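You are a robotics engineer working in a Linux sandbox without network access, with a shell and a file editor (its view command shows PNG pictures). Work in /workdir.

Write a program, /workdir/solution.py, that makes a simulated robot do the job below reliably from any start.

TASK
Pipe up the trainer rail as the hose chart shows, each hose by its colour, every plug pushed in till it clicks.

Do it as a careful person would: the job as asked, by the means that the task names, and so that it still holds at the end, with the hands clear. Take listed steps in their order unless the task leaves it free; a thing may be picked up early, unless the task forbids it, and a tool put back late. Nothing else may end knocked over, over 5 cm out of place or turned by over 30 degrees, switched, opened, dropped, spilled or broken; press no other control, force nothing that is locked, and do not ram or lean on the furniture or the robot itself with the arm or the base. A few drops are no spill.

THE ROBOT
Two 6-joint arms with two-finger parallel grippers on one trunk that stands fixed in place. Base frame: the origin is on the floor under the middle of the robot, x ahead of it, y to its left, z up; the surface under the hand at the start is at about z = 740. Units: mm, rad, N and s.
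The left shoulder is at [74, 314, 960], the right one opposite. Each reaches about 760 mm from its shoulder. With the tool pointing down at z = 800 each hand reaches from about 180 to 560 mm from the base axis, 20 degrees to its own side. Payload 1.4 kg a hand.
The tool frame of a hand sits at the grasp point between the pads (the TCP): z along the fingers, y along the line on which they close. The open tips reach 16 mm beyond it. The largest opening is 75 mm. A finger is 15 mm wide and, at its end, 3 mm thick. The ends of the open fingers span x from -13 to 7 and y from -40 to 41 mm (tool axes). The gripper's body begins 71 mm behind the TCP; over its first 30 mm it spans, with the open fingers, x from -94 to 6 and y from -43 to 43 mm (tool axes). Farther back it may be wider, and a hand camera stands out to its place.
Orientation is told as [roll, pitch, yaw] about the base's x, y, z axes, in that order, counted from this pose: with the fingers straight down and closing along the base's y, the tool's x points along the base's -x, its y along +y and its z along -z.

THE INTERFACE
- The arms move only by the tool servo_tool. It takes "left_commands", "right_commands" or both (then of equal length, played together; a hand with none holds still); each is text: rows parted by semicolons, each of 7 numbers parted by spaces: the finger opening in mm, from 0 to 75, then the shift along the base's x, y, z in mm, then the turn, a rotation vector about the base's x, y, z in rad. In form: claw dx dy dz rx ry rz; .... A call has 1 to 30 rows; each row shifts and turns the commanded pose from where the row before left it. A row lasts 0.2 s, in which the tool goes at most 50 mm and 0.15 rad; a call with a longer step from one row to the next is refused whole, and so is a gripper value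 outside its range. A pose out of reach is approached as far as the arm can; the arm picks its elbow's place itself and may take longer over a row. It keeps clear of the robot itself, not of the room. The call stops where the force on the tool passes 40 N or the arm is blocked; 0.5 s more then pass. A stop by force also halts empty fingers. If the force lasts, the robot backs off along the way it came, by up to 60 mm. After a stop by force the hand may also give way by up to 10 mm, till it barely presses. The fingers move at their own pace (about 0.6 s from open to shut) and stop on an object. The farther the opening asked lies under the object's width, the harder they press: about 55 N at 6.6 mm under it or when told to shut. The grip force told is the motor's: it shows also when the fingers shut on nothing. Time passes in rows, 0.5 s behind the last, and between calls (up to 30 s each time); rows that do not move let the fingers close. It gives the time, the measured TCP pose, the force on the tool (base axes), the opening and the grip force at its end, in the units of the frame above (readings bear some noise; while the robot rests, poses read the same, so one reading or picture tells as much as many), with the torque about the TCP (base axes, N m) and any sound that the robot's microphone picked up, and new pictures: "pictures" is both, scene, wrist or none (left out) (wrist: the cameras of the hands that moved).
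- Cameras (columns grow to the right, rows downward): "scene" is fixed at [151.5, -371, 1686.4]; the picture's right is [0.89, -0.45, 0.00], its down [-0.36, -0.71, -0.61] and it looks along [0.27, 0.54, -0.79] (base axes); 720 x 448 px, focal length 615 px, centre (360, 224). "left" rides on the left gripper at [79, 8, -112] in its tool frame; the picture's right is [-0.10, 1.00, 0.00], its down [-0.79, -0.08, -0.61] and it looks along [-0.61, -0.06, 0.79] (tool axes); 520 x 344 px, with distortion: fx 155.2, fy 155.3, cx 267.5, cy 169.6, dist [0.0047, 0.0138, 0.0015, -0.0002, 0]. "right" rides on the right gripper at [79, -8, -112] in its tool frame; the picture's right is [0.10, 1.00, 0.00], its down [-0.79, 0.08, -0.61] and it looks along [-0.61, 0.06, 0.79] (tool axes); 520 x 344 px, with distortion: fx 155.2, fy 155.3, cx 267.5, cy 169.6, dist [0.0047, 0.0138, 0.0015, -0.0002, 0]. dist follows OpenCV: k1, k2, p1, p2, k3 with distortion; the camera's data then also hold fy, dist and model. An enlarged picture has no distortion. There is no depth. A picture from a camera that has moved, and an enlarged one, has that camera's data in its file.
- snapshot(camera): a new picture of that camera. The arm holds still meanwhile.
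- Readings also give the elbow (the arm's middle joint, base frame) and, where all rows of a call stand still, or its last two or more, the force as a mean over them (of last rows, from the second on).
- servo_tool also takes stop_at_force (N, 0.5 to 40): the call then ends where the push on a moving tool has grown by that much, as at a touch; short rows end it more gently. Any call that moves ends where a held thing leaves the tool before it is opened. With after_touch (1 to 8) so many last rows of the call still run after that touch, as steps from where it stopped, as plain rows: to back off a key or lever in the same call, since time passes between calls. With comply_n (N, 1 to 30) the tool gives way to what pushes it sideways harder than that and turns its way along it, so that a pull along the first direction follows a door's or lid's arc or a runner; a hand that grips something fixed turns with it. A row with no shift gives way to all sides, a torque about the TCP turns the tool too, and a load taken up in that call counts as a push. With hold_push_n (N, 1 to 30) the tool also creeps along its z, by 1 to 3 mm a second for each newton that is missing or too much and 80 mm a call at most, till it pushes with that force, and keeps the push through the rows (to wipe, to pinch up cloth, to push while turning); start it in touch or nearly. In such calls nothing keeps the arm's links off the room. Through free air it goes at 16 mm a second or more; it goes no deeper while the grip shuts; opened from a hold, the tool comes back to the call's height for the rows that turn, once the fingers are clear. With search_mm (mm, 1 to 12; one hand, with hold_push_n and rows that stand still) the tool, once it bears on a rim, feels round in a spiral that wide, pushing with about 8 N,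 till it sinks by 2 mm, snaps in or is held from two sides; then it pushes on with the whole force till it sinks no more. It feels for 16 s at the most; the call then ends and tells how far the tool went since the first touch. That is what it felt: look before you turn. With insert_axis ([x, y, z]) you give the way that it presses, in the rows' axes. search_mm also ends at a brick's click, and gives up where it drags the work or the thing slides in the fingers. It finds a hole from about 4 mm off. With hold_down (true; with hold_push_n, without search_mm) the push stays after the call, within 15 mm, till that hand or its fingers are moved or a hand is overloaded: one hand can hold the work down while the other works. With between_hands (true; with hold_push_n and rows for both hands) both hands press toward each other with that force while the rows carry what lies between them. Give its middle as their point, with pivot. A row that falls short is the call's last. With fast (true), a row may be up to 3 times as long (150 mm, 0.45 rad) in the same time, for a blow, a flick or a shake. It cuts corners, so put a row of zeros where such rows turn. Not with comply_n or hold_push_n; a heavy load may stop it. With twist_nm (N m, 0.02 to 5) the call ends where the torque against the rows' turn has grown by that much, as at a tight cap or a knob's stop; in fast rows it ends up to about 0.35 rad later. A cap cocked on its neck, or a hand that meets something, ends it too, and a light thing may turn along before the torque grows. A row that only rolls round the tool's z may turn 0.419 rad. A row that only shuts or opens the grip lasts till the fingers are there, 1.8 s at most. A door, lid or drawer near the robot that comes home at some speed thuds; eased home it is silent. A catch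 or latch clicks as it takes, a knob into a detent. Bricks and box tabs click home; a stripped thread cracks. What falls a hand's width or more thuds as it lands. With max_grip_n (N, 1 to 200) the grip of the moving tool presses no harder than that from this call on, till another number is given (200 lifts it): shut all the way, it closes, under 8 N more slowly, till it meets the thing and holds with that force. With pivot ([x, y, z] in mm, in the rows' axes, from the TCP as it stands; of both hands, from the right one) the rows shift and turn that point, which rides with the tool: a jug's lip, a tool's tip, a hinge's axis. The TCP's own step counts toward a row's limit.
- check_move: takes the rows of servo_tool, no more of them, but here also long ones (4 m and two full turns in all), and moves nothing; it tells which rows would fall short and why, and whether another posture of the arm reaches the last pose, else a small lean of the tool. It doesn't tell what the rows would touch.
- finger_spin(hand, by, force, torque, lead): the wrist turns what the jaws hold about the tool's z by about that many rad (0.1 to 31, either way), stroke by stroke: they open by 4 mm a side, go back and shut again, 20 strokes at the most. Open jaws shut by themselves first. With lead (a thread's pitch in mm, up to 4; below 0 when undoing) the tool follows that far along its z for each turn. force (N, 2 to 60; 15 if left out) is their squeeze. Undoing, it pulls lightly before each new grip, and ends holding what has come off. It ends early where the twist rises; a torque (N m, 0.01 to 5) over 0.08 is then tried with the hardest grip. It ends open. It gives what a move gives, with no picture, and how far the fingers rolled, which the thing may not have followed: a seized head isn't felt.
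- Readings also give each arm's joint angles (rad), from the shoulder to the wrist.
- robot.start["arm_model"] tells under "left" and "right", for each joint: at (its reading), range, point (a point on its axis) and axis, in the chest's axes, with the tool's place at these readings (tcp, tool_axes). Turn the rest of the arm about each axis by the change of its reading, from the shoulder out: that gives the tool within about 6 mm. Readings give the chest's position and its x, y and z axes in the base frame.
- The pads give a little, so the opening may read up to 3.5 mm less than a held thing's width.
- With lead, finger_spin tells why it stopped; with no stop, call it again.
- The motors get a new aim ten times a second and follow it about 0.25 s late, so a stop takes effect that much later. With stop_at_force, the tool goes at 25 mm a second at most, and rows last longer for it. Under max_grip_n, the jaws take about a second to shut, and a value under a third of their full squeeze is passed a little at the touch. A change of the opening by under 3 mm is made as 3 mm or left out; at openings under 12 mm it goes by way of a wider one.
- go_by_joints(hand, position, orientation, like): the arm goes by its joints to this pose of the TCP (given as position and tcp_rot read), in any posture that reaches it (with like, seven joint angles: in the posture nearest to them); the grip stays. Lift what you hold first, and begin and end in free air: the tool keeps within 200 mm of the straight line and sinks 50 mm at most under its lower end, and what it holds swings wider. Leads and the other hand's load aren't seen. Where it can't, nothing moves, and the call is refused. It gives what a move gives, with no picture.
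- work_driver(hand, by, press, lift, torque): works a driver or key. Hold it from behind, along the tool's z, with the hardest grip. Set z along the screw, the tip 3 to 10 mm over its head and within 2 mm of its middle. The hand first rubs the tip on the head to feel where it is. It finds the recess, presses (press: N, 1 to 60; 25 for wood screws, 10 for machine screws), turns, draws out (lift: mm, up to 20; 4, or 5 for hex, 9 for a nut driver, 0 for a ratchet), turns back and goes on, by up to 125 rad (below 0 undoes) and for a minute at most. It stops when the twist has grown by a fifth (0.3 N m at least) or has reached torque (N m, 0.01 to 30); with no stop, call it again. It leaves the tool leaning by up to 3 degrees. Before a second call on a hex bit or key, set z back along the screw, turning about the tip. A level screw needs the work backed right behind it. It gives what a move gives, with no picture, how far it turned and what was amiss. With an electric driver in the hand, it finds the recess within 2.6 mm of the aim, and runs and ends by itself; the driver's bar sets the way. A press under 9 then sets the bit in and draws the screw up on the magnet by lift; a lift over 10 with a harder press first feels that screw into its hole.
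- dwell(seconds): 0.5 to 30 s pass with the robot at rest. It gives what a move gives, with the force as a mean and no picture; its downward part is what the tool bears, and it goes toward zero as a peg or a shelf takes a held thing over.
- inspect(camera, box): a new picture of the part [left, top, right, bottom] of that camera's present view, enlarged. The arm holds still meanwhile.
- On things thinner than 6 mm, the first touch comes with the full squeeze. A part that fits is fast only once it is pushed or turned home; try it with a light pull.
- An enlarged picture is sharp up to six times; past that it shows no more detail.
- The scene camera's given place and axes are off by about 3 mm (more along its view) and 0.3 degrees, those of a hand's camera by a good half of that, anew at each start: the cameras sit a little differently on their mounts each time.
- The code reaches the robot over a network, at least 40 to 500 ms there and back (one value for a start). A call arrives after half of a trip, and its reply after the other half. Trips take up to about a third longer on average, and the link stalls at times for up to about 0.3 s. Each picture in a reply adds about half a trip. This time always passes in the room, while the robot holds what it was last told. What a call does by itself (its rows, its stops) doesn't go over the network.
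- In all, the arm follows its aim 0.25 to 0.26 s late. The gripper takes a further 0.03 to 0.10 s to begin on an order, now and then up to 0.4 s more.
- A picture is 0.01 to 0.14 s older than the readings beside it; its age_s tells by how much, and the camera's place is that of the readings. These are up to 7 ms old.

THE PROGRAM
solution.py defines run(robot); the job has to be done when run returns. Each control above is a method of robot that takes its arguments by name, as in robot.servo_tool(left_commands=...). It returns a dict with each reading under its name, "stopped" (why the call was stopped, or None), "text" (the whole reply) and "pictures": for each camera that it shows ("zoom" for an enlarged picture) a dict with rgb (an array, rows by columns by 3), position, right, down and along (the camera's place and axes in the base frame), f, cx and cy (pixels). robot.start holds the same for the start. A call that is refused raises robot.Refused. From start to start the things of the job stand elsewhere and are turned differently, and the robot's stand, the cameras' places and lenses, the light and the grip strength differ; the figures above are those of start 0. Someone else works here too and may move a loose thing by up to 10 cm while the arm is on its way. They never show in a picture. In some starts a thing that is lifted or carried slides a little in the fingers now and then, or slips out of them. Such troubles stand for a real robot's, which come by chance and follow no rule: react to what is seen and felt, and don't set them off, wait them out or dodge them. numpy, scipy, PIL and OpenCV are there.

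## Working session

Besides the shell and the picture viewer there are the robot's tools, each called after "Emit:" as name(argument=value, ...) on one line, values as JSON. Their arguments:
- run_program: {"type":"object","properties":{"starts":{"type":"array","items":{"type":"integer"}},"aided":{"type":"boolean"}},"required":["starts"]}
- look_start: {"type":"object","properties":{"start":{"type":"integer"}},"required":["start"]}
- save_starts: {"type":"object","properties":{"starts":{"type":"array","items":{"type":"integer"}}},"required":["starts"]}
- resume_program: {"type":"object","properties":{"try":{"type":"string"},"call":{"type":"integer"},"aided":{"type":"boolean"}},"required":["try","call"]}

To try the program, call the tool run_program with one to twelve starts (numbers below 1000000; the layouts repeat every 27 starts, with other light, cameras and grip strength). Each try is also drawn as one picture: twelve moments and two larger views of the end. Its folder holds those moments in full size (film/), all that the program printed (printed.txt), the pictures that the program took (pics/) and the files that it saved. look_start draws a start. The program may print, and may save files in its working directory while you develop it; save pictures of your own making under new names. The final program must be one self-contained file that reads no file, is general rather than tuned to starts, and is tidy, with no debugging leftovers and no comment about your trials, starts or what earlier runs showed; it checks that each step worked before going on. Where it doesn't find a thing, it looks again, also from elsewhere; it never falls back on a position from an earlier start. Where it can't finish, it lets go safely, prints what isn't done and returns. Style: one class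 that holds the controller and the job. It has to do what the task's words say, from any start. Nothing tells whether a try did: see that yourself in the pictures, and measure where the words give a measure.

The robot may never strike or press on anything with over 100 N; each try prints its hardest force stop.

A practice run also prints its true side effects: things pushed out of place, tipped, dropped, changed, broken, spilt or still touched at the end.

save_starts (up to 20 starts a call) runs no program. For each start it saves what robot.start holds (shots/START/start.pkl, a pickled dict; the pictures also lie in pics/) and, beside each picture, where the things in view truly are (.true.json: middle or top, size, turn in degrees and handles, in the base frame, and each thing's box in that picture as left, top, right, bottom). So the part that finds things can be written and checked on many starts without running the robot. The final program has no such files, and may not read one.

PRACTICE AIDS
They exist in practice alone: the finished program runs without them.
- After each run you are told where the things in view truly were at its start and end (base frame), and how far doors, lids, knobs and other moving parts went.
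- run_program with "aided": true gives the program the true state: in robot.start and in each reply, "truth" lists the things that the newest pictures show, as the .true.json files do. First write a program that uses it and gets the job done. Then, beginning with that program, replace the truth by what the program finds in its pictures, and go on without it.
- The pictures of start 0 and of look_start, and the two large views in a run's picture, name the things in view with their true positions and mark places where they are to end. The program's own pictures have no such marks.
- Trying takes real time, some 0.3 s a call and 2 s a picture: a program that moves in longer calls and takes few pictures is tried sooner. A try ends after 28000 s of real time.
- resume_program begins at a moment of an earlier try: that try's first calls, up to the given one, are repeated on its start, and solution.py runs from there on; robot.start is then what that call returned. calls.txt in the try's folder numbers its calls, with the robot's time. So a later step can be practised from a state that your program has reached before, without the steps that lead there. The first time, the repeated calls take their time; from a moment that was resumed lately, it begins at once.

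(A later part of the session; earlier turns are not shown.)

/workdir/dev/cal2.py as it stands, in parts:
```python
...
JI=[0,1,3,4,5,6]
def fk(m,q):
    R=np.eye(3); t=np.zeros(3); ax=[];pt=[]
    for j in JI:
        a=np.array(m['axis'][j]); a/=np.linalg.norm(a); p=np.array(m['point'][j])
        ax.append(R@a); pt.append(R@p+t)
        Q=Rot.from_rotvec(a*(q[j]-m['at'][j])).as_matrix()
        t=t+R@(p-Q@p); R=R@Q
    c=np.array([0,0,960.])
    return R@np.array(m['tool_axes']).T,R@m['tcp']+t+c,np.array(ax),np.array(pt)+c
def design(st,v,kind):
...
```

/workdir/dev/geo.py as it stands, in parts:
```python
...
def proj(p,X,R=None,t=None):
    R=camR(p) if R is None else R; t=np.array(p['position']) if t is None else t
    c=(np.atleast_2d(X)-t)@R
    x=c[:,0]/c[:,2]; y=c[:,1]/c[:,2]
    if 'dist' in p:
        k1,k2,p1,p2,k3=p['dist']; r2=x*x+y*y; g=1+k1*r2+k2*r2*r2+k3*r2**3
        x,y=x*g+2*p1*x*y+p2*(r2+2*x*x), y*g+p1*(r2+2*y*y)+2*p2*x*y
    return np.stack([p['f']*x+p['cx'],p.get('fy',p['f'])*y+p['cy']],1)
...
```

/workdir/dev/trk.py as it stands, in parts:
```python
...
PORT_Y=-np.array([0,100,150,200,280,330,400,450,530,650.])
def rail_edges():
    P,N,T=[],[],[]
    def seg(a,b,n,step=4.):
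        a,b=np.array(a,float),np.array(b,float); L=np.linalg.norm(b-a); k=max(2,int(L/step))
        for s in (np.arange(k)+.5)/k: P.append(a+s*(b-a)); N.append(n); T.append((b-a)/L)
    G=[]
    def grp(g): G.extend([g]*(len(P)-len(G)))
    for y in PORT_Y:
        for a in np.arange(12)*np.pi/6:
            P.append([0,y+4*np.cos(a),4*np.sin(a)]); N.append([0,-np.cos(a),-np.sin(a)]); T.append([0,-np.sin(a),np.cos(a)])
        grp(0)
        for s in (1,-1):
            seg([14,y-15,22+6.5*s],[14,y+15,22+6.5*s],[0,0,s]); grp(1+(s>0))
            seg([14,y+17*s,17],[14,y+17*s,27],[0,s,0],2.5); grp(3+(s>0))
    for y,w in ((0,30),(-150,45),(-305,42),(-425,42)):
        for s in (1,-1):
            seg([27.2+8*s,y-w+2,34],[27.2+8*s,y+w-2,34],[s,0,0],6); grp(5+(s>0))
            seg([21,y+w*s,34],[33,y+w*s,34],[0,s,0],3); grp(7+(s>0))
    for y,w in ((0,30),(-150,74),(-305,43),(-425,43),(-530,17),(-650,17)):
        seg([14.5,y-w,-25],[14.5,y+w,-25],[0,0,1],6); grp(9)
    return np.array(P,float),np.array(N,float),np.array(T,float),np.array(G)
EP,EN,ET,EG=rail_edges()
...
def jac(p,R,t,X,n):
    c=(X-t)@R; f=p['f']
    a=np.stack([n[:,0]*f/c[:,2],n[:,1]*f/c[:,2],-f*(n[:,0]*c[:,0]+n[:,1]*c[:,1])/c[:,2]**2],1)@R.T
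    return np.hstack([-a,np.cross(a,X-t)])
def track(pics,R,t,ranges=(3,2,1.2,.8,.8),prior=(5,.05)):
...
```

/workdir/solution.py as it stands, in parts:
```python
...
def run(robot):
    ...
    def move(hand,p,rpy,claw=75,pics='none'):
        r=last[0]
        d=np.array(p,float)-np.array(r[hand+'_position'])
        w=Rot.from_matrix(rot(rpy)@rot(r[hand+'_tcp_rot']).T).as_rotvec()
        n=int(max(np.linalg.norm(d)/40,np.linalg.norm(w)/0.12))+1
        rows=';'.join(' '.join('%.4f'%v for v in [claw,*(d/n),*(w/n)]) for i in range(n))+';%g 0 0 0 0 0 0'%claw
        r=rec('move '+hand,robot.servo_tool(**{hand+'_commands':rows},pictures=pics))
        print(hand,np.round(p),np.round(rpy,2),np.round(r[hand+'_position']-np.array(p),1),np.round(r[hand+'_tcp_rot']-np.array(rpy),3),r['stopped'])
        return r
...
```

```bash
cd /workdir/dev; cat > ba3.py <<'EOF'
import trk
from trk import *
allv=pickle.load(open('cal1.pkl','rb'))
views=[v for r in allv.values() for v in r[1] if v['n']>150 and v['n']>.85*len(v['e'])]
# model parameters
port=np.abs(EP[:,1][:,None]-PORT_Y).argmin(1)
B=[];names=[]
def add(n,mask,d): B.append(mask[:,None]*np.broadcast_to(d,EP.shape)); names.append(n)
fl=np.isin(EG,[1,2,3,4]); tl=np.isin(EG,[5,6,7,8])
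add('holeR',EG==0,EN); add('faceX',fl|(EG==9),[1,0,0]); add('labZ',fl,[0,0,1]); add('labH',np.isin(EG,[1,2]),EN); add('labW',np.isin(EG,[3,4]),EN)
add('topZ',tl,[0,0,1]); add('topX',tl,[1,0,0]); add('topD',np.isin(EG,[5,6]),EN); add('topW',np.isin(EG,[7,8]),EN); add('botZ',EG==9,[0,0,1])
for k in range(1,9): add('p%d'%k,(port==k)&(EG<5),[0,1,0])
add('botX',EG==9,[1,0,0])
B=np.array(B); n=len(B); x=np.zeros(n); E0=EP.copy()
for it in range(5):
    trk.EP[:]=E0+np.tensordot(x,B,1)
    H=np.eye(n)*.01; g=-.01*x; es=[]
    for v in views:
        R,t,Hh,obs,e=track(v['pics'],v['R'],v['t'],ranges=(1.5,.8),prior=(50,.5)); v['R'],v['t'],v['H'],v['e'],v['obs']=R,t,Hh,e,obs
        J=np.vstack([jac(p,R,t,trk.EP[o[0]],o[2]) for p,o in zip(v['pics'],obs)]); I=np.concatenate([o[0] for o in obs])
        M=np.einsum('kij,ij->ik',B[:,I],-J[:,:3]); w=1/(1+(e/.5)**2)**2/.25
        A=J.T@(J*w[:,None]); C=J.T@(M*w[:,None]); K=np.linalg.solve(A,C)
        H+=M.T@(M*w[:,None])-C.T@K; g+=M.T@(w*e)-K.T@(J.T@(w*e)); es.append(e)
    x+=np.linalg.solve(H,g); print(np.median(np.abs(np.concatenate(es))))
print({a:(round(b,2),round(c,2)) for a,b,c in zip(names,x.tolist(),np.sqrt(np.diag(np.linalg.inv(H))).tolist())})
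EOF
python3 ba3.py
```

```text
0.1614576847348527
0.09625932190937703
0.09048381847782354
0.09094742395433533
0.09096453279722075
{'holeR': (-0.07, 0.0), 'faceX': (0.26, 0.04), 'labZ': (-0.11, 0.02), 'labH': (0.13, 0.01), 'labW': (0.09, 0.01), 'topZ': (-0.84, 0.04), 'topX': (1.49, 0.05), 'topD': (0.14, 0.02), 'topW': (0.11, 0.01), 'botZ': (-1.84, 0.07), 'p1': (-0.0, 0.02), 'p2': (-0.01, 0.02), 'p3': (0.01, 0.02), 'p4': (0.01, 0.02), 'p5': (0.0, 0.02), 'p6': (-0.0, 0.02), 'p7': (-0.01, 0.02), 'p8': (0.0, 0.03), 'botX': (0.93, 0.12)}
```

```bash
cd /workdir/dev; python3 - <<'EOF'
s=open('trk.py').read()
s=s.replace('seg([14,y-15,22+6.5*s],[14,y+15,22+6.5*s]','seg([14.25,y-15,21.9+6.6*s],[14.25,y+15,21.9+6.6*s]').replace('seg([14,y+17*s,17],[14,y+17*s,27]','seg([14.25,y+17.1*s,17],[14.25,y+17.1*s,27]')
s=s.replace('seg([27.2+8*s,y-w+2,34],[27.2+8*s,y+w-2,34]','seg([28.7+8.1*s,y-w+2,33.15],[28.7+8.1*s,y+w-2,33.15]').replace('seg([21,y+w*s,34],[33,y+w*s,34]','seg([22.5,y+(w+.1)*s,33.15],[34.5,y+(w+.1)*s,33.15]')
s=s.replace('seg([14.5,y-w,-25],[14.5,y+w,-25]','seg([15.7,y-w,-26.85],[15.7,y+w,-26.85]').replace('y+4*np.cos(a),4*np.sin(a)','y+4.07*np.cos(a),4.07*np.sin(a)')
open('trk.py','w').write(s)
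EOF
python3 cal1.py | tail -10 | tr '\n' ' '; python3 cal2.py | tail -13
```

```text
0 6027 [-0.09 -0.01  0.09] 1 3293 [-0.04  0.04  0.13] 2 3006 [-0.06  0.03  0.13] 3 1765 [-0.09 -0.02  0.06] 4 1705 [-0.09  0.    0.08] 5 1942 [-0.04  0.07  0.2 ] 6 1962 [-0.03  0.06  0.18] 7 615 [-0.06  0.03  0.16] 8 539 [-0.07  0.03  0.13] 9 2683 [-0.19 -0.01  0.13] gb 005_start31 rms [0.85 1.05 0.86] [0.07 0.16 0.24] chi 8.1 rail [-8.503e+00 -5.773e+00  3.385e+00  7.000e-03]
gb 005_start58 rms [0.92 1.25 0.79] [0.07 0.15 0.25] chi 9.2 rail [-9.280e+00 -5.827e+00  3.233e+00  7.000e-03]
gbt 005_start31 rms [0.83 1.07 0.86] [0.07 0.16 0.24] chi 8.0 rail [-8.438e+00 -5.605e+00  2.679e+00  7.000e-03]
   L [-0.39  0.08  0.47 -0.12 -2.6  -1.21] [-2.1  1.5 -0.3] [   1.1   -0.     4.8    8.8    4.3  -16.9    7.   764.5 -272.3]
   R [-0.47 -0.21  0.48  0.76 -0.15 -0.87] [-2.8 -0.4  1.3] [ 1.100e+00  1.000e-01  2.300e+00  4.000e+00 -3.200e+00 -1.010e+01
  2.340e+01 -7.443e+02 -6.923e+02]
gbt 005_start58 rms [0.88 1.26 0.78] [0.07 0.15 0.25] chi 9.1 rail [-9.203e+00 -5.776e+00  2.651e+00  7.000e-03]
   L [-0.41  0.03  0.48 -0.14 -2.63 -1.29] [-1.9 -0.5 -1.2] [ 1.300e+00  1.000e-01  4.800e+00  8.700e+00  4.000e+00 -1.560e+01
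  3.990e+01  5.471e+02  2.307e+02]
   R [-0.39 -0.38  0.56  0.82 -0.15 -0.65] [-0.   0.4  0.6] [ 1.1000e+00  1.0000e-01  1.6000e+00  5.2000e+00 -4.4000e+00 -8.6000e+00
 -6.8000e+00 -5.2630e+02 -1.1852e+03]
[ 0.00000000e+00  5.29735592e+00  3.71436916e+00  9.20120269e-01
 -7.89373910e-02  3.48663860e-17] [-0.69960342  0.2388376  -0.46246601]
```

```bash
cd /workdir/dev; python3 - <<'EOF'
from cal2 import *
from scipy.optimize import least_squares
log=pickle.load(open('../runs/005_start31/log.pkl','rb'))
st=log[0][1]; rng=np.random.default_rng(1)
tg=[('right',[250,-450,1000])]
for hand,sg in (('left',1),('right',-1)):
    for k in range(20):
        y=rng.uniform(-30,500) if sg>0 else rng.uniform(-330,130)
        p=[rng.uniform(330,470),y,rng.choice([790,800,830,870,920])]; rng.uniform(.15,.6),rng.uniform(-.7,.7); tg.append((hand,p))
    tg.append((hand,[250,450*sg,1000]))
cmd={h:np.array(st[h+'_position']) for h in('left','right')}; last=st
for (h,p),r in zip(tg,[r for t,r in log if t.startswith('move')]):
    cmd[h]=cmd[h]+p-np.array(last[h+'_position']); last=r
    print(h[0],np.round(r[h+'_position']-cmd[h],1),np.round(r[h+'_wrist_force'],0),end='; ')
print(); print(r['text'])
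m=st['arm_model']['left']; lo,hi=np.array(m['range'])[JI].T
def ik(p,R):
    def f(x):
        q=np.zeros(7); q[JI]=x; Rt,pt,_,_=fk(m,q); return np.r_[pt-p,200*Rot.from_matrix(Rt@R.T).as_rotvec()]
    s=least_squares(f,[0,.5,1.7,.5,1.57,0],bounds=(lo,hi)); return s.x,np.linalg.norm(s.fun)
for y in (300,100,0,-50,-100,-200):
    print(y,[max([x for x in range(300,760,20) if ik([x,y,790],Rot.from_euler('y',-a).as_matrix()@np.diag([-1,1,-1]))[1]<.5] or [0]) for a in (0,.2,.4,.6)])
for p in ([520,300,790],[520,0,790],[400,300,760],[300,300,760],[350,0,760]):
    print(p,np.round(ik(p,Rot.from_euler('y',-.4).as_matrix()@np.diag([-1,1,-1]))[0],2))
EOF
```

```text
r [ 0.4 -0.5 -2.6] [0. 0. 0.]; l [2.3 2.4 3. ] [-2. -1. -0.]; l [0.4 1.1 1.5] [ 0.  0. -0.]; l [-1.8 -1.2  3.2] [-2.  2. -0.]; l [ 0.4 -2.  -0.9] [ 1. -0.  1.]; l [-0.  -0.6  3.2] [-2.  1.  1.]; l [-0.8 -0.3  2.7] [-2. -2.  0.]; l [-0.9  0.3  1.6] [0. 1. 1.]; l [-0.7 -2.6  0.4] [-1. -0. -1.]; l [-1.4  0.8  0.9] [-1.  1. -0.]; l [-0.7 -1.5 -1. ] [-2.  0. -2.]; l [-2.3  0.1 -2.2] [-0.  1. -0.]; l [-2.3  0.2  0.7] [-1.  0.  0.]; l [ 0.8 -0.2  2.3] [-1.  1.  0.]; l [ 0.3 -0.6  1.2] [-1.  1. -0.]; l [1.7 1.  0.5] [ 2. -0.  1.]; l [-1.1 -0.9  1.1] [-3. -1.  1.]; l [ 1.  -0.2 -1.8] [0. 1. 0.]; l [ 0.1  0.5 -1. ] [ 3.  1. -1.]; l [-0.1  0.2 -0.7] [-2.  1.  0.]; l [-2.6  0.2 -1.7] [-2. -1.  1.]; l [-1.2 -2.3 -1.9] [ 1. -1. -0.]; r [-0.3 -0.3  0.8] [-1. -1. -0.]; r [ 0.3  0.9 -1.6] [ 2.  2. -1.]; r [ 0.7 -1.2  2. ] [-1. -1.  0.]; r [0.4 1.8 1. ] [-2. -4. -0.]; r [1.4 3.4 2. ] [1. 2. 0.]; r [-1.9 -0.8 -1.9] [ 2.  1. -0.]; r [-0.1  1.7 -2.6] [ 1. -0.  0.]; r [-0.6  0.4  2.2] [-1. -1. -0.]; r [-0.2 -1.5  0.3] [-1.  0.  0.]; r [-0.6  0.8 -0. ] [1. 0. 0.]; r [-1.5  0.8  0.5] [-1. -1. -1.]; r [-1.2  0.2 -3.2] [-2.  0. -1.]; r [-1.9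  1.  -1. ] [-0. -1. -1.]; r [0.1 0.6 0.3] [-0.  0.  0.]; r [-0.7  0.8  1.1] [-0. -1. -1.]; r [0.4 3.7 2. ] [-4. -0. -1.]; r [-0.7  1.1  2. ] [-1. -2. -1.]; r [-3.3  0.9  3.1] [-1. -1. -1.]; r [-2.5  0.9 -1.4] [-1.  0. -0.]; r [-0.1  1.2  2.4] [ 1.  0. -1.]; r [0.4 2.6 1. ] [-1.  1. -0.]; 
clock: 113.9
left_position: [251.9, 447.9, 1001.0]
left_tcp_rot: [-0.002, -0.001, -0.002]
left_wrist_force: [0.1, 0.6, 0.2]
left_ft_torque: [0.05, -0.03, 0.02]
left_finger_gap: 75.0
left_grasp_force: 0.0
left_joint angles: [-0.562, 0.024, 0.0, 1.717, 1.398, 1.567, -0.564]
left_elbow: [82.0, 314.0, 1224.0]
right_position: [250.5, -448.6, 998.6]
right_tcp_rot: [-0.002, -0.005, -0.002]
right_wrist_force: [-0.8, 0.6, -0.2]
right_ft_torque: [-0.02, -0.04, -0.01]
right_finger_gap: 75.0
right_grasp_force: 0.1
right_joint angles: [-0.565, 0.017, 0.0, 1.733, 1.386, 1.569, -0.565]
right_elbow: [81.1, -313.0, 1224.1]
right joints allow a turn about the tool's z of: [2.793, -1.396]
chest position: [-0.0, -0.1, 959.9]
chest axes: [[1.0, 0.0, 0.0], [0.0, 1.0, 0.0], [0.0, 0.0, 1.0]]
300 [540, 580, 640, 680]
100 [500, 540, 600, 640]
0 [440, 500, 540, 600]
-50 [400, 460, 500, 560]
-100 [360, 400, 460, 500]
-200 [0, 0, 0, 340]
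[520, 300, 790] [-0.    0.71  1.65  0.38  1.57 -0.  ]
[520, 0, 790] [0.6  1.11 0.88 0.81 1.79 0.57]
[400, 300, 760] [-0.    0.44  2.28  0.01  1.57 -0.  ]
[300, 300, 760] [-0.    0.18  2.71 -0.14  1.57 -0.  ]
[350, 0, 760] [0.85 0.69 1.82 0.36 1.87 0.8 ]
```

```bash
cd /workdir/dev; cat > rails.py <<'EOF'
from geo import *
def topdown(p,z,xr=(450,800),yr=(-500,700),s=2):
    X,Y=np.meshgrid(np.arange(*xr,s),np.arange(*yr,s),indexing='ij')
    uv=(proj(p,np.stack([X.ravel(),Y.ravel(),z+0*X.ravel()],1))-.5).reshape(X.shape+(2,)).astype(np.float32)
    return cv2.remap(p['rgb'],uv[...,0],uv[...,1],cv2.INTER_LINEAR)
res={}
for n in range(40):
    p=pickle.load(open(f'../shots/{n}/start.pkl','rb'))['pictures']['scene']
    im=topdown(p,814).astype(np.float32); best=(-1,)
    f=np.dstack([im[...,2]-im[...,0],im.mean(2)*.5])
    for a in np.arange(-.3,.31,.01):
        X,Y=np.meshgrid(np.arange(-100,200,2),np.arange(-480,80,2),indexing='ij')
        U=np.cos(a)*X+np.sin(a)*Y; V=-np.sin(a)*X+np.cos(a)*Y
        T=np.zeros(X.shape+(3,),np.float32)+[190,180,120]; M=np.zeros(X.shape,np.float32)
        for y,w,c,lw in ((0,34,(60,60,50),30),(-150,78,(50,90,150),45),(-305,47,(130,140,110),42),(-425,47,(130,140,110),42)):
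            m=(abs(V-y)<w)&(U>14)&(U<94); T[m]=c; M[m]=1
            T[(abs(V-y)<lw)&(abs(U-28.7)<8)]=(240,240,200)
        T=np.dstack([T[...,2]-T[...,0],T.mean(2)*.5]).astype(np.float32)
        ff=cv2.copyMakeBorder(f,50,50,0,0,cv2.BORDER_REPLICATE)
        r=np.nan_to_num(cv2.matchTemplate(ff,T,cv2.TM_CCOEFF_NORMED,mask=M),posinf=0); k=np.unravel_index(r.argmax(),r.shape)
        if r.max()>best[0]: best=(r.max(),450-100+2*k[0]+100,-500+2*k[1]+480,a)
    res[n]=best[1:]; print(n,np.round(best,2),'x at far end',round(best[1]+650*np.sin(best[3])),flush=True)
pickle.dump(res,open('rails.pkl','wb'))
EOF
python3 rails.py | paste - -
```

```text
0 [8.80e-01 5.36e+02 4.26e+02 1.00e-02] x at far end 542	1 [  0.89 536.   332.     0.  ] x at far end 536
2 [  0.9 540.  434.    0. ] x at far end 540	3 [9.00e-01 4.96e+02 3.80e+02 1.00e-02] x at far end 502
4 [ 9.00e-01  5.54e+02  4.38e+02 -2.00e-02] x at far end 541	5 [  0.9 494.  426.    0. ] x at far end 494
6 [  0.92 550.   426.     0.  ] x at far end 550	7 [  0.9 542.  382.    0. ] x at far end 542
8 [  0.88 536.   424.     0.  ] x at far end 536	9 [  0.89 488.   388.     0.  ] x at far end 488
10 [  0.9 542.  488.    0. ] x at far end 542	11 [  0.9 494.  274.    0. ] x at far end 494
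12 [  0.9 544.  414.    0. ] x at far end 544	13 [  0.91 494.   282.     0.  ] x at far end 494
14 [  0.91 492.   372.     0.  ] x at far end 492	15 [  0.87 546.   270.     0.  ] x at far end 546
16 [ 9.10e-01  4.92e+02  3.82e+02 -1.00e-02] x at far end 486	17 [8.80e-01 5.32e+02 3.08e+02 1.00e-02] x at far end 538
18 [  0.88 490.   326.     0.  ] x at far end 490	19 [9.10e-01 5.44e+02 2.84e+02 1.00e-02] x at far end 550
20 [  0.88 492.   332.     0.  ] x at far end 492	21 [  0.87 546.   482.     0.  ] x at far end 546
22 [  0.9 538.  284.    0. ] x at far end 538	23 [  0.88 490.   430.     0.  ] x at far end 490
24 [  0.88 492.   282.     0.  ] x at far end 492	25 [  0.89 542.   324.     0.  ] x at far end 542
26 [  0.89 546.   440.     0.  ] x at far end 546	27 [  0.88 538.   414.     0.  ] x at far end 538
28 [  0.89 542.   336.     0.  ] x at far end 542	29 [  0.89 544.   422.     0.  ] x at far end 544
30 [  0.88 496.   380.     0.  ] x at far end 496	31 [  0.91 542.   420.     0.  ] x at far end 542
32 [8.80e-01 4.82e+02 3.98e+02 1.00e-02] x at far end 488	33 [  0.88 542.   440.     0.  ] x at far end 542
34 [  0.9 540.  376.    0. ] x at far end 540	35 [  0.88 540.   422.     0.  ] x at far end 540
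36 [  0.87 486.   390.     0.  ] x at far end 486	37 [  0.9 542.  474.    0. ] x at far end 542
38 [  0.87 492.   284.     0.  ] x at far end 492	39 [ 8.80e-01  5.48e+02  4.22e+02 -1.00e-02] x at far end 542
```

```bash
cd /workdir/dev; cat > core0.py <<'EOF'
import cv2
import numpy as np
from scipy.spatial.transform import Rotation

HANDS = ("left", "right")
JOINTS = [0, 1, 3, 4, 5, 6]
TABLE_Z = 740.0
PORT_Z = 41.0
PORT_Y = -np.array([0.0, 100, 150, 200, 280, 330, 400, 450, 530, 650])
PORTS = np.stack([0 * PORT_Y, PORT_Y, PORT_Z + 0 * PORT_Y], 1)
DOWN = np.diag([-1.0, 1.0, -1.0])
X, Y, Z = np.eye(3)

ARM_SD = np.r_[[0.03] * 6, [0.012] * 2, [1.0] * 3, [0.002, 0.002, 0.008, 0.008], [1.5] * 3, [0.003] * 3, [0.003] * 6]
N_ARM = len(ARM_SD)
PLAY = slice(21, 27)


def turn(vector):
    return cv2.Rodrigues(np.asarray(vector, float))[0]


def turn_of(matrix):
    return Rotation.from_matrix(matrix).as_rotvec()


def pose(rotation=np.eye(3), position=(0, 0, 0)):
    out = np.eye(4)
    out[:3, :3], out[:3, 3] = rotation, position
    return out


def about(vector, point):
    rotation = turn(vector)
    return pose(rotation, point - rotation @ point)


def apply(frame, points):
    return np.asarray(points, float) @ frame[:3, :3].T + frame[:3, 3]


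def gap_between(a, b):
    return np.r_[b[:3, 3] - a[:3, 3], turn_of(b[:3, :3] @ a[:3, :3].T)]


def stepped(frame, step):
    return pose(turn(step[3:]) @ frame[:3, :3], frame[:3, 3] + step[:3])


def unit(vector):
    return vector / np.maximum(np.linalg.norm(vector, axis=-1, keepdims=True), 1e-9)


def hand_turn(yaw, pitch):
    return turn(Z * yaw) @ turn(-Y * pitch) @ DOWN


def project(view, points):
    local = (np.asarray(points, float) - view["pose"][:3, 3]) @ view["pose"][:3, :3]
    return local[..., :2] / np.maximum(local[..., 2:], 1.0) * view["f"] + view["centre"]


def depth(view, points):
    return (np.asarray(points, float) - view["pose"][:3, 3]) @ view["pose"][:3, 2]


def sample(image, pixels):
    grid = (pixels.reshape(len(pixels), -1, 2) - 0.5).astype(np.float32)
    values = cv2.remap(image, grid[..., 0], grid[..., 1], cv2.INTER_LINEAR)
    return values.reshape(pixels.shape[:-1] + image.shape[2:])


def rail_edges():
    points, normals, tangents = [], [], []

    def line(a, b, normal, step):
        a, b = np.array(a, float), np.array(b, float)
        count = max(2, int(np.linalg.norm(b - a) / step))
        for s in (np.arange(count) + 0.5) / count:
            points.append(a + s * (b - a))
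            normals.append(normal)
            tangents.append(unit(b - a))

    for y in PORT_Y:
        for angle in np.arange(12) * np.pi / 6:
            out = np.array([0, np.cos(angle), np.sin(angle)])
            points.append(Y * y + 4.07 * out)
            normals.append(-out)
            tangents.append(np.cross(X, out))
        for s in (1, -1):
            line([14.25, y - 15, 21.9 + 6.6 * s], [14.25, y + 15, 21.9 + 6.6 * s], Z * s, 4)
            line([14.25, y + 17.1 * s, 17], [14.25, y + 17.1 * s, 27], Y * s, 2.5)
    for y, half in ((0, 30.1), (-150, 45.1), (-305, 42.1), (-425, 42.1)):
        for s in (1, -1):
            line([28.7 + 8.1 * s, y - half + 2, 33.15], [28.7 + 8.1 * s, y + half - 2, 33.15], X * s, 6)
            line([22.5, y + half * s, 33.15], [34.5, y + half * s, 33.15], Y * s, 3)
    for y, half in ((0, 30), (-150, 74), (-305, 43), (-425, 43), (-530, 17), (-650, 17)):
        line([15.7, y - half, -26.85], [15.7, y + half, -26.85], Z, 6)
    return np.array(points) + Z * PORT_Z, np.array(normals), np.array(tangents)


EDGE_POINTS, EDGE_NORMALS, EDGE_TANGENTS = rail_edges()


def find_edges(view, reach):
    grey = view["grey"]
    pixels, far = project(view, EDGE_POINTS), depth(view, EDGE_POINTS)
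    seen = (far > 30) & (far < 600) & (pixels > 6).all(1) & (pixels < np.array(grey.shape[::-1]) - 6).all(1)
    if not seen.any():
        return np.zeros((0, 3)), np.zeros((0, 2)), np.zeros((0, 2))
    points, pixels = EDGE_POINTS[seen], pixels[seen]
    along = unit(project(view, points + EDGE_TANGENTS[seen]) - pixels)
    across = along[:, ::-1] * [-1, 1]
    across *= np.sign(((project(view, points + EDGE_NORMALS[seen]) - pixels) * across).sum(1))[:, None]
    span = reach * view["f"] / np.median(far[seen]) + 1.5
    offsets = np.arange(-span, span + 0.01, 0.5)
    probes = pixels[:, None] + offsets[None, :, None] * across[:, None]
    level = sum(sample(grey, probes + s * along[:, None]) for s in (-1, 0, 1)) / 3
    fall, offsets = level[:, :-4] - level[:, 4:], offsets[2:-2]
    best = np.clip((fall * np.exp(-0.5 * (offsets / span) ** 2)).argmax(1), 1, len(offsets) - 2)
    before, peak, after = (fall[np.arange(len(best)), best + k] for k in (-1, 0, 1))
    shift = offsets[best] + 0.5 * np.clip(0.5 * (before - after) / np.minimum(before - 2 * peak + after, -1e-6), -1, 1)
    good = (peak > 10) & (peak >= before) & (peak >= after) & (level[np.arange(len(best)), best] > 55)
    return points[good], (pixels + shift[:, None] * across)[good], across[good]


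def find_rings(view):
    ys, zs = np.meshgrid(np.arange(250.0, -900, -1), np.arange(130.0, -40, -1))
    plane = np.stack([0 * ys, ys, zs], -1)
    flat = sample(view["grey"], project(view, plane))
    radius = np.hypot(*np.mgrid[-7:8, -7:8])
    match = cv2.matchTemplate(flat, np.clip(radius - 3.5, 0, 1).astype(np.float32), cv2.TM_CCOEFF_NORMED,
                              mask=(radius < 7.3).astype(np.float32))
    match = np.nan_to_num(match, posinf=0, neginf=0)
    spread = (cv2.dilate(flat, np.ones((11, 11))) - cv2.erode(flat, np.ones((5, 5))))[7:-7, 7:-7]
    match[(spread < 45) | (match > 1)] = 0
    peaks = (match > 0.75) & (match == cv2.dilate(match, np.ones((9, 9))))
    return project(view, plane[7:-7, 7:-7][peaks])


def fit_camera(views, match, spread, rounds):
    """Move the views' common camera till the matched rail points fall on their pixels."""
    start, weight = views[0]["pose"], np.linalg.inv(spread)
    for tolerance in rounds:
        matches = [match(view, tolerance) for view in views]
        for _ in range(4):
            rows, misses = [], []
            for view, (points, pixels, across) in zip(views, matches):
                offset = points - view["pose"][:3, 3]
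                local = offset @ view["pose"][:3, :3]
                slope = np.c_[across, -(across * local[:, :2]).sum(1) / local[:, 2]] / local[:, 2:]
                slope = view["f"] * slope @ view["pose"][:3, :3].T
                rows.append(np.c_[-slope, np.cross(slope, offset)])
                misses.append(((pixels - project(view, points)) * across).sum(1))
            rows, misses = np.vstack(rows), np.concatenate(misses)
            trust = ((1 + (misses / (0.7 * tolerance)) ** 2) * (0.5 + 0.3 * tolerance)) ** -2
            information = rows.T @ (rows * trust[:, None])
            pull = rows.T @ (trust * misses) - weight @ gap_between(start, views[0]["pose"])
            moved = stepped(views[0]["pose"], np.linalg.solve(information + weight, pull))
            views = [dict(view, pose=moved) for view in views]
    return views[0]["pose"], information, misses


def match_rings(view, tolerance):
    rings = view["rings"]
    apart = np.linalg.norm(rings[:, None] - project(view, PORTS), axis=2)
    points = PORTS[apart.argmin(1)]
    return np.repeat(points, 2, 0), np.repeat(rings, 2, 0), np.tile(np.eye(2), (len(rings), 1))


class HoseFitter:
    def __init__(self, robot):
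        self.robot = robot
        self.reading = robot.start
        self.chest = np.array(robot.start["chest position"], float)
        self.arms = robot.start["arm_model"]
        self.aim = {hand: self.read_tool(hand) for hand in HANDS}
        self.claw = {hand: 75.0 for hand in HANDS}
        self.lens = {hand: robot.start["pictures"][hand] for hand in HANDS}
        self.mount = {hand: np.linalg.inv(self.read_tool(hand)) @ self.read_camera(self.lens[hand]) for hand in HANDS}
        self.errors = np.r_[520.0, 370.0, TABLE_Z, 0.0, np.zeros(2 * N_ARM)]
        self.doubt = np.diag(np.r_[50.0, 150.0, 1.5, 0.05, ARM_SD, ARM_SD] ** 2)

    # ---- kinematics
    def read_tool(self, hand):
        rotation = Rotation.from_euler("xyz", self.reading[hand + "_tcp_rot"]).as_matrix()
        return pose(rotation @ DOWN, self.reading[hand + "_position"])

    @staticmethod
    def read_camera(picture):
        u, _, vt = np.linalg.svd(np.array([picture["right"], picture["down"], picture["along"]]).T)
        return pose(u @ vt, picture["position"])

    def joints(self, hand):
        return np.array(self.reading[hand + "_joint angles"])[JOINTS]

    def chain(self, hand, angles):
        arm, frame, axes, points = self.arms[hand], pose(position=self.chest), [], []
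        for j, angle in zip(JOINTS, angles):
            axis, point = unit(np.array(arm["axis"][j])), np.array(arm["point"][j])
            axes.append(frame[:3, :3] @ axis)
            points.append(apply(frame, point))
            frame = frame @ about(axis * (angle - arm["at"][j]), point)
        u, _, vt = np.linalg.svd(np.array(arm["tool_axes"]).T)
        return frame @ pose(u @ vt, arm["tcp"]), np.array(axes), np.array(points)

    @staticmethod
    def share(hand):
        first = 4 + N_ARM * HANDS.index(hand)
        return slice(first, first + N_ARM)

    def correction(self, hand, angles, errors=None):
        errors = self.errors if errors is None else errors
        own = errors[self.share(hand)]
        tool, axes, points = self.chain(hand, angles)
        masses = (((points[1] + points[2]) / 2, 1, 1.2), ((points[2] + points[3]) / 2, 2, 1.0),
                  (points[4], 3, 0.4), (points[5] + 40 * tool[:3, 2], 5, 0.8))
        load = np.zeros(6)
        for centre, last, mass in masses:
            arm = centre - points[:last + 1]
            load[:last + 1] += 0.00981 * mass * (arm[:, 0] * axes[:last + 1, 1] - arm[:, 1] * axes[:last + 1, 0])
        bent = self.chain(hand, angles + own[:6] + own[PLAY] + load * np.r_[0, own[11:15], 0])[0]
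        stand = pose(position=own[8:11]) @ about(np.r_[own[6:8], 0], points[0])
        return np.linalg.inv(pose(turn(Z * errors[3]), errors[:3])) @ stand @ bent @ np.linalg.inv(tool)

    def tool(self, hand):
        return self.correction(hand, self.joints(hand)) @ self.read_tool(hand)

    def camera(self, hand, read, errors=None):
        own = (self.errors if errors is None else errors)[self.share(hand)]
        return self.correction(hand, self.joints(hand), errors) @ read @ pose(turn(own[18:21]), own[15:18])

    def solve(self, hand, target):
        """Joint angles and the reading at which the tool truly is at target; None if out of reach."""
        low, high = np.array(self.arms[hand]["range"])[JOINTS].T
        angles = np.array([0, 0.5, 1.7, 0.5, 1.57, 0])
        for _ in range(3):
            wanted = np.linalg.inv(self.correction(hand, angles)) @ target
            for _ in range(25):
                tool, axes, points = self.chain(hand, angles)
                miss = gap_between(tool, wanted) * [1, 1, 1, 200, 200, 200]
                if np.linalg.norm(miss) < 0.3:
                    break
                slopes = np.c_[np.cross(axes, tool[:3, 3] - points), 200 * axes].T
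                step = np.linalg.solve(slopes.T @ slopes + 25 * np.eye(6), slopes.T @ miss)
                angles = np.clip(angles + step / max(1, np.abs(step).max() / 0.4), low, high)
        return (angles if np.linalg.norm(miss) < 1 else None), wanted

    # ---- motion
    def servo(self, hand, steps, **options):
        rows = "; ".join(" ".join("%.5f" % v for v in (self.claw[hand], *step)) for step in steps)
        self.reading = self.robot.servo_tool(**{hand + "_commands": rows}, **options)
        for step in steps:
            self.aim[hand] = stepped(self.aim[hand], np.asarray(step, float))
        if self.reading["stopped"] or "hold_push_n" in options:
            self.aim[hand] = self.read_tool(hand)
        play = np.arange(len(self.errors))[self.share(hand)][PLAY]
        kept = np.exp(-np.abs(np.asarray(steps)[:, :3]).sum() / 60) * 0.9
        self.errors[play] *= kept
        self.doubt[play] *= kept
        self.doubt[:, play] *= kept
        self.doubt[play, play] += (1 - kept ** 2) * ARM_SD[PLAY] ** 2
        return self.reading

    def move(self, hand, *targets, pace=35.0, **options):
        steps, here = [], self.aim[hand]
        for target in targets:
            there = self.solve(hand, target)[1]
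            whole = gap_between(here, there)
            count = int(max(np.linalg.norm(whole[:3]) / pace, np.linalg.norm(whole[3:]) / min(0.14, pace / 200))) + 1
            steps += [whole / count] * count
            here = there
        steps[-1:] = [steps[-1] * 0.7, steps[-1] * 0.3]
        for first in range(0, len(steps), 30):
            if self.servo(hand, steps[first:first + 30], **options)["stopped"]:
                return False
        return True

    def settle(self, hand, target, within=0.8, tries=4):
        for _ in range(tries):
            miss = gap_between(self.tool(hand), target)
            if np.linalg.norm(miss[:3]) < within and np.linalg.norm(miss[3:]) < 0.02:
                return True
            self.servo(hand, [miss * 0.8])
        return False

    def grip(self, hand, opening):
        self.claw[hand] = opening
        self.servo(hand, [np.zeros(6)])
        return self.reading[hand + "_finger_gap"]

    # ---- pictures
    def look(self, hand, point, width):
        lens = self.lens[hand]
        height, full = lens["rgb"].shape[:2]
        wide = dict(pose=self.camera(hand, self.read_tool(hand) @ self.mount[hand]), f=lens["f"],
                    centre=np.array([lens["cx"], lens["cy"]]))
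        half = np.array([width, width * height / full]) / 2
        middle = np.clip(project(wide, point), half, [full, height] - half)
        box = [int(round(v)) for v in (*(middle - half), *(middle + half))]
        picture = self.robot.inspect(camera=hand, box=box)["pictures"]["zoom"]
        rgb, read = np.asarray(picture["rgb"], np.float32), self.read_camera(picture)
        return dict(hand=hand, rgb=rgb, grey=cv2.GaussianBlur(rgb[..., :2].mean(2), (0, 0), 0.7), read=read,
                    pose=self.camera(hand, read), f=picture["f"], centre=np.array([picture["cx"], picture["cy"]]))

    def camera_slopes(self, hand, read):
        here, slopes = self.camera(hand, read), np.zeros((6, len(self.errors)))
        for k in (*range(4), *range(len(self.errors))[self.share(hand)]):
            nudged = self.errors.copy()
            nudged[k] += 1e-4
            slopes[:, k] = gap_between(here, self.camera(hand, read, nudged)) / 1e-4
        return slopes

    def learn(self, hand, read, seen, information):
        noise = np.linalg.inv(information + 1e-6 * np.eye(6)) + np.diag([0.15] * 3 + [0.0005] * 3) ** 2
        before = self.errors.copy()
        for _ in range(2):
            slopes = self.camera_slopes(hand, read)
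            gain = self.doubt @ slopes.T @ np.linalg.inv(slopes @ self.doubt @ slopes.T + noise)
            miss = gap_between(self.camera(hand, read), seen) + slopes @ (self.errors - before)
            self.errors = before + gain @ miss
        self.doubt = self.doubt - gain @ slopes @ self.doubt
        self.doubt = (self.doubt + self.doubt.T) / 2

    def register(self, views, by_rings=False):
        hand, read, start = views[0]["hand"], views[0]["read"], views[0]["pose"]
        slopes = self.camera_slopes(hand, read)
        spread = slopes @ self.doubt @ slopes.T + np.diag([0.5] * 3 + [0.002] * 3) ** 2
        guesses = [start]
        if by_rings:
            for view in views:
                view["rings"] = find_rings(view)
            guesses = self.ring_guesses(views, spread)
        fits = []
        for guess in guesses:
            fits.append(fit_camera([dict(view, pose=guess) for view in views], find_edges, spread, (3, 2, 1.2, 0.8, 0.8)))
        fits = [fit for fit in fits if (np.abs(fit[2]) < 0.6).sum() > max(50, 0.7 * len(fit[2]))]
        if fits:
            seen, information, misses = max(fits, key=lambda fit: (np.abs(fit[2]) < 0.6).sum())
            self.note("register", hand, np.round(gap_between(start, seen)[:3], 1), np.round(np.degrees(gap_between(start, seen)[3:]), 2), (np.abs(misses) < 0.6).sum(), len(misses))
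            self.learn(hand, read, seen, information)
        else:
            self.note("register FAILED", hand)
        for view in views:
            view["pose"] = self.camera(hand, view["read"])
        return bool(fits)

    def ring_guesses(self, views, spread):
        start, scored = views[0]["pose"], []
        rays = np.vstack([np.c_[(v["rings"] - v["centre"]) / v["f"], np.ones(len(v["rings"]))] for v in views])
        rays = rays @ start[:3, :3].T
        spots = start[:3, 3] + rays * ((PORT_Z - start[2, 3]) / rays[:, 2:])
        spots = spots[np.argsort(np.linalg.norm(spots - [0, start[1, 3], PORT_Z], axis=1))[:3]]
        for spot in spots:
            for port in PORTS:
                if abs(port[1] - spot[1]) < 3 * np.sqrt(spread[1, 1]) + 40:
                    guess = pose(position=port - spot) @ start
                    seen, _, misses = fit_camera([dict(view, pose=guess) for view in views], match_rings, spread, (16, 8, 4, 2))
                    scored.append(((np.hypot(*misses.reshape(-1, 2).T) < 2).sum(), seen))
        scored.sort(key=lambda entry: -entry[0])
        self.note("rings", len(rays), [s[0] for s in scored[:8]])
        return [seen for count, seen in scored[:4] if count >= 3]

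    def from_base(self, point):
        return apply(np.linalg.inv(pose(turn(Z * self.errors[3]), self.errors[:3])), point)

    def park(self, hand):
        side = 1 if hand == "left" else -1
        self.move(hand, pose(hand_turn(0.3 * side, 0.3), self.from_base([300, 470 * side, 960])), pace=45)

    def calibrate(self, hand):
        side = 1 if hand == "left" else -1
        for x, y, z, yaw, pitch in ((330, 150, 950, 0, 0.5), (360, 60, 900, -0.4, 0.35), (370, 330, 880, -0.5, 0.5), (380, 150, 860, 0.4, 0.6)):
            self.move(hand, pose(hand_turn(yaw * side, pitch), self.from_base([x, y * side, z])))
            middle = np.clip(self.camera(hand, self.read_tool(hand) @ self.mount[hand])[1, 3], -500, -150)
            views = [self.look(hand, [0, middle + dy, 50], 170) for dy in (-170, 170)]
            self.register(views, by_rings=True)

    def note(self, *words):
        pass
EOF
cat > devtail.py <<'EOF'

import pickle, time
class Dev(HoseFitter):
    def __init__(self, robot):
        self.views=[]; self.t0=time.time()
        super().__init__(robot)
    def note(self,*w): print('%.0f'%self.reading['clock'],*w,flush=True)
    def look(self,*a,**k):
        v=super().look(*a,**k); v['tool']=self.tool(v['hand']); v['clock']=self.reading['clock']; v['gap']=self.reading[v['hand']+'_finger_gap']; self.views.append(v); return v
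    def dump(self):
        pickle.dump(dict(errors=self.errors,views=[{k:(x.astype(np.uint8) if k=='rgb' else x) for k,x in v.items() if k in('rgb','pose','f','centre','hand','tool','clock','gap','read','tag')} for v in self.views]),open('views.pkl','wb'))
    def brief(self,h):
        r=self.reading
        extra=[l for l in r['text'].split('\n') if not l.startswith(('left_','right_','chest','clock','left joints','right joints'))]
        self.note(h,np.round(self.tool(h)[:3,3],1),'F',r[h+'_wrist_force'],'gap',r[h+'_finger_gap'],r[h+'_grasp_force'],r['stopped'],extra)
EOF
cat > exp1.py <<'EOF'

def run(robot):
    s=Dev(robot)
    try:
        s.park('right'); s.calibrate('left'); s.note(np.round(s.errors[:4],3))
        h='left'; P=0.5
        GRASP=np.array([-0.5,0,12.])
        def truth():
            r=robot.snapshot(camera='scene')
            return [t for t in r['truth'] if 'plug' in t['name']] if isinstance(r['truth'],list) else [t for t in r['truth']['things'] if 'plug' in t['name']]
        def job(colour,pick,port):
            s.move(h,pose(hand_turn(0,P),[-170,port[1],170]))
            T=[t for t in truth() if colour in t['name']]; s.note(T)
            t=pick(T); c=s.from_base(t['centre']); yaw=np.radians(t['yaw']+90)-s.errors[3]
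            R=hand_turn(yaw,P); c[2]=7.5
            g=pose(R,c-R@GRASP)
            s.claw[h]=40
            s.move(h,pose(position=[0,0,45])@g); v=s.look(h,c,170); s.register([v]); s.look(h,c,87)
            s.move(h,pose(position=[0,0,10])@g,pace=20); s.settle(h,pose(position=[0,0,10])@g); s.look(h,c,87)
            s.servo(h,[[0,0,-5,0,0,0]]*2); s.brief(h)
            s.grip(h,0); s.brief(h); s.look(h,c,87)
            pre=pose(hand_turn(0,P),port-[40,0,0]-hand_turn(0,P)@GRASP)
            s.move(h,pose(position=[0,0,50])@g,pose(position=[-20,0,15])@pre,pre,pace=20); s.brief(h)
            v=s.look(h,port,200); s.register([v]); s.settle(h,pre); s.brief(h); s.look(h,port-[10,0,0],87); truth()
            s.note(truth())
            s.servo(h,[[4,0,0,0,0,0]]*2); s.brief(h); s.look(h,port-[10,0,0],87)
            s.servo(h,[np.zeros(6)]*3,hold_push_n=20,search_mm=5,insert_axis=[1,0,0]); s.brief(h); s.look(h,port-[10,0,0],87)
            s.note(truth())
            s.grip(h,35); s.brief(h); s.look(h,port-[10,0,0],87)
            s.servo(h,[[-5,0,20,0,0,0]]*3,pictures='both'); s.brief(h)
        job('yellow',lambda T:max(T,key=lambda t:t['centre'][1]),PORTS[3])
        job('blue',lambda T:min(T,key=lambda t:t['centre'][1]),PORTS[4])
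        s.park(h); s.note(truth())
    finally: s.dump()
EOF
cat core0.py devtail.py exp1.py > ../solution.py
```

```text
(no output)
```

Emit:
run_program(starts=[4], aided=true)

```text
start 4: the program crashed; ended at 54 s after 48 calls; force stops 0; side effects: none; picture: runs/006_start4/film.png
truly, at the start (base frame, mm): red hose middle [364.0, 77.0, 744.0]; red hose plug middle [440.0, 159.0, 748.0], turned -74.0 degrees; red hose plug middle [472.0, 47.0, 748.0], turned -74.0 degrees; blue hose middle [348.0, 461.0, 744.0]; blue hose plug middle [458.0, 476.0, 748.0], turned -113.0 degrees; blue hose plug middle [412.0, 370.0, 748.0], turned -113.0 degrees; yellow hose middle [325.0, 254.0, 744.0]; yellow hose plug middle [420.0, 312.0, 748.0], turned -90.0 degrees; yellow hose plug middle [420.0, 196.0, 748.0], turned -90.0 degrees; green hose middle [419.0, -154.0, 744.0]; green hose plug middle [497.0, -74.0, 748.0], turned -76.0 degrees; green hose plug middle [526.0, -187.0, 748.0], turned -75.0 degrees; black hose middle [371.0, -103.0, 746.0]; black hose plug middle [447.0, -21.0, 748.0], turned -73.0 degrees; black hose plug middle [478.0, -132.0, 748.0], turned -74.0 degrees
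truly, at the end (base frame, mm): red hose middle [364.0, 77.0, 744.0]; red hose plug middle [440.0, 159.0, 748.0], turned -74.0 degrees; red hose plug middle [472.0, 47.0, 748.0], turned -74.0 degrees; blue hose middle [348.0, 461.0, 744.0]; blue hose plug middle [458.0, 476.0, 748.0], turned -113.0 degrees; blue hose plug middle [412.0, 370.0, 748.0], turned -113.0 degrees; yellow hose middle [390.0, 237.0, 744.0]; yellow hose plug middle [499.0, 233.0, 748.0], turned -121.0 degrees; yellow hose plug middle [459.0, 176.0, 748.0], turned -93.0 degrees; green hose middle [419.0, -154.0, 744.0]; green hose plug middle [497.0, -74.0, 748.0], turned -76.0 degrees; green hose plug middle [526.0, -187.0, 748.0], turned -75.0 degrees; black hose middle [371.0, -103.0, 746.0]; black hose plug middle [447.0, -21.0, 748.0], turned -73.0 degrees; black hose plug middle [478.0, -132.0, 748.0], turned -74.0 degrees; hose chart middle [812.0, 132.0, 873.0], turned -101.0 degrees
[15.0, 15.0, 52.0], 'yaw': -89.0, 'tilt': 76, 'foot_top_z': [761.0, 789.0]}, {'name': 'yellow hose plug', 'centre': [455.0, 178.0, 748.0], 'size': [15.0, 15.0, 52.0], 'yaw': -81.0, 'tilt': 90, 'foot_top_z': [740.0, 755.0]}, {'name': 'green hose plug', 'centre': [497.0, -74.0, 748.0], 'size': [15.0, 15.0, 52.0], 'yaw': -76.0, 'tilt': 90, 'foot_top_z': [740.0, 755.0]}, {'name': 'green hose plug', 'centre': [526.0, -187.0, 748.0], 'size': [15.0, 15.0, 52.0], 'yaw': -75.0, 'tilt': 90, 'foot_top_z': [740.0, 755.0]}, {'name': 'black hose plug', 'centre': [447.0, -21.0, 748.0], 'size': [15.0, 15.0, 52.0], 'yaw': -73.0, 'tilt': 90, 'foot_top_z': [740.0, 755.0]}, {'name': 'black hose plug', 'centre': [478.0, -132.0, 748.0], 'size': [15.0, 15.0, 52.0], 'yaw': -74.0, 'tilt': 90, 'foot_top_z': [740.0, 755.0]}]
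47 left [ -16.8 -199.    49.1] F [-12.2, 5.0, 6.4] gap 34.6 0.0 None []
49 left [  21.1 -219.8  116.7] F [0.3, 1.0, -1.7] gap 35.1 0.1 None []
50 [{'name': 'blue hose plug', 'centre': [458.0, 476.0, 748.0], 'size': [15.0, 15.0, 52.0], 'yaw': -113.0, 'tilt': 90, 'foot_top_z': [740.0, 755.0]}, {'name': 'blue hose plug', 'centre': [412.0, 370.0, 748.0], 'size': [15.0, 15.0, 52.0], 'yaw': -113.0, 'tilt': 90, 'foot_top_z': [740.0, 755.0]}]
53 register FAILED left
Traceback (most recent call last):
  File "solution.py", line 427, in run
    job('blue',lambda T:min(T,key=lambda t:t['centre'][1]),PORTS[4])
    ~~~^^^^^^^^^^^^^^^^^^^^^^^^^^^^^^^^^^^^^^^^^^^^^^^^^^^^^^^^^^^^^
  File "solution.py", line 414, in job
    s.move(h,pose(position=[0,0,10])@g,pace=20); s.settle(h,pose(position=[0,0,10])@g); s.look(h,c,87)
                                                 ~~~~~~~~^^^^^^^^^^^^^^^^^^^^^^^^^^^^^
  File "solution.py", line 284, in settle
    self.servo(hand, [miss * 0.8])
    ~~~~~~~~~~^^^^^^^^^^^^^^^^^^^^
  File "solution.py", line 252, in servo
    self.reading = self.robot.servo_tool(**{hand + "_commands": rows}, **options)
                   ~~~~~~~~~~~~~~~~~~~~~^^^^^^^^^^^^^^^^^^^^^^^^^^^^^^^^^^^^^^^^^
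Refused: row 1 steps farther than a row can; nothing moved
```

```bash
cd /workdir/runs/006_start4; cut -c1-330 printed.txt | head -32; ls pics/*.png | tr '\n' ' '
```

```text
3 rings 10 [np.int64(10), np.int64(10), np.int64(10), np.int64(5), np.int64(5), np.int64(4), np.int64(4), np.int64(4)]
3 register left [-22.8 -53.9   4.8] [-0.47  1.69 -1.25] 486 486
6 rings 7 [np.int64(7), np.int64(7), np.int64(7)]
6 register left [ 2.4  2.2 -2.5] [-0.02 -0.24  0.06] 364 365
8 rings 5 [np.int64(2), np.int64(2), np.int64(2), np.int64(2), np.int64(2)]
8 register FAILED left
11 rings 7 [np.int64(7), np.int64(7), np.int64(7)]
11 register left [-1.1  0.3  0.6] [-0.18  0.07 -0.04] 345 345
11 [ 5.44792e+02  4.24702e+02  7.39385e+02 -8.00000e-03]
12 [{'name': 'yellow hose plug', 'centre': [420.0, 312.0, 748.0], 'size': [15.0, 15.0, 52.0], 'yaw': -90.0, 'tilt': 90, 'foot_top_z': [740.0, 755.0]}, {'name': 'yellow hose plug', 'centre': [420.0, 196.0, 748.0], 'size': [15.0, 15.0, 52.0], 'yaw': -90.0, 'tilt': 90, 'foot_top_z': [740.0, 755.0]}]
14 register FAILED left
18 left [-130.1 -113.7   18.1] F [-0.4, 0.1, 0.2] gap 39.9 0.1 None []
18 left [-130.  -113.9   17.9] F [0.5, -0.3, 1.7] gap 14.1 56.9 None []
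22 left [ -47.2 -199.3   52.8] F [0.6, -0.5, -0.8] gap 14.1 57.2 None []
22 register left [ 0.  -1.   1.2] [-0.15 -0.11 -0.2 ] 168 170
25 left [ -45.6 -201.3   51.6] F [3.3, -0.3, -1.1] gap 14.1 57.2 None []
25 [{'name': 'red hose plug', 'centre': [440.0, 158.0, 748.0], 'size': [15.0, 15.0, 52.0], 'yaw': -74.0, 'tilt': 90, 'foot_top_z': [740.0, 755.0]}, {'name': 'red hose plug', 'centre': [472.0, 47.0, 748.0], 'size': [15.0, 15.0, 52.0], 'yaw': -74.0, 'tilt': 90, 'foot_top_z': [740.0, 755.0]}, {'name': 'blue hose plug', 'centre': [4
26 left [ -38.  -200.3   51.8] F [-1.0, -0.2, -0.5] gap 14.1 57.4 None []
46 left [ -16.4 -204.9   48.3] F [-8.8, 2.6, 6.0] gap 14.1 57.1 None ['the left tool went since the first touch: [-0.4, -2.5, 4.2]']
46 [{'name': 'red hose plug', 'centre': [440.0, 159.0, 748.0], 'size': [15.0, 15.0, 52.0], 'yaw': -74.0, 'tilt': 90, 'foot_top_z': [740.0, 755.0]}, {'name': 'red hose plug', 'centre': [472.0, 47.0, 748.0], 'size': [15.0, 15.0, 52.0], 'yaw': -74.0, 'tilt': 90, 'foot_top_z': [740.0, 755.0]}, {'name': 'blue hose plug', 'centre': [4
47 left [ -16.8 -199.    49.1] F [-12.2, 5.0, 6.4] gap 34.6 0.0 None []
49 left [  21.1 -219.8  116.7] F [0.3, 1.0, -1.7] gap 35.1 0.1 None []
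50 [{'name': 'blue hose plug', 'centre': [458.0, 476.0, 748.0], 'size': [15.0, 15.0, 52.0], 'yaw': -113.0, 'tilt': 90, 'foot_top_z': [740.0, 755.0]}, {'name': 'blue hose plug', 'centre': [412.0, 370.0, 748.0], 'size': [15.0, 15.0, 52.0], 'yaw': -113.0, 'tilt': 90, 'foot_top_z': [740.0, 755.0]}]
53 register FAILED left
Traceback (most recent call last):
  File "solution.py", line 427, in run
    job('blue',lambda T:min(T,key=lambda t:t['centre'][1]),PORTS[4])
    ~~~^^^^^^^^^^^^^^^^^^^^^^^^^^^^^^^^^^^^^^^^^^^^^^^^^^^^^^^^^^^^^
pics/000_left.png pics/000_right.png pics/000_scene.png pics/003_zoom.png pics/004_zoom.png pics/007_zoom.png pics/008_zoom.png pics/010_zoom.png pics/011_zoom.png pics/014_zoom.png pics/015_zoom.png pics/017_scene.png pics/019_zoom.png pics/020_zoom.png pics/023_zoom.png pics/027_zoom.png pics/029_zoom.png pics/035_zoom.png pics/036_scene.png pics/037_scene.png pics/039_zoom.png pics/042_zoom.png pics/043_scene.png pics/045_zoom.png pics/046_left.png pics/046_scene.png pics/048_scene.png pics/050_zoom.png pics/051_zoom.png 
```

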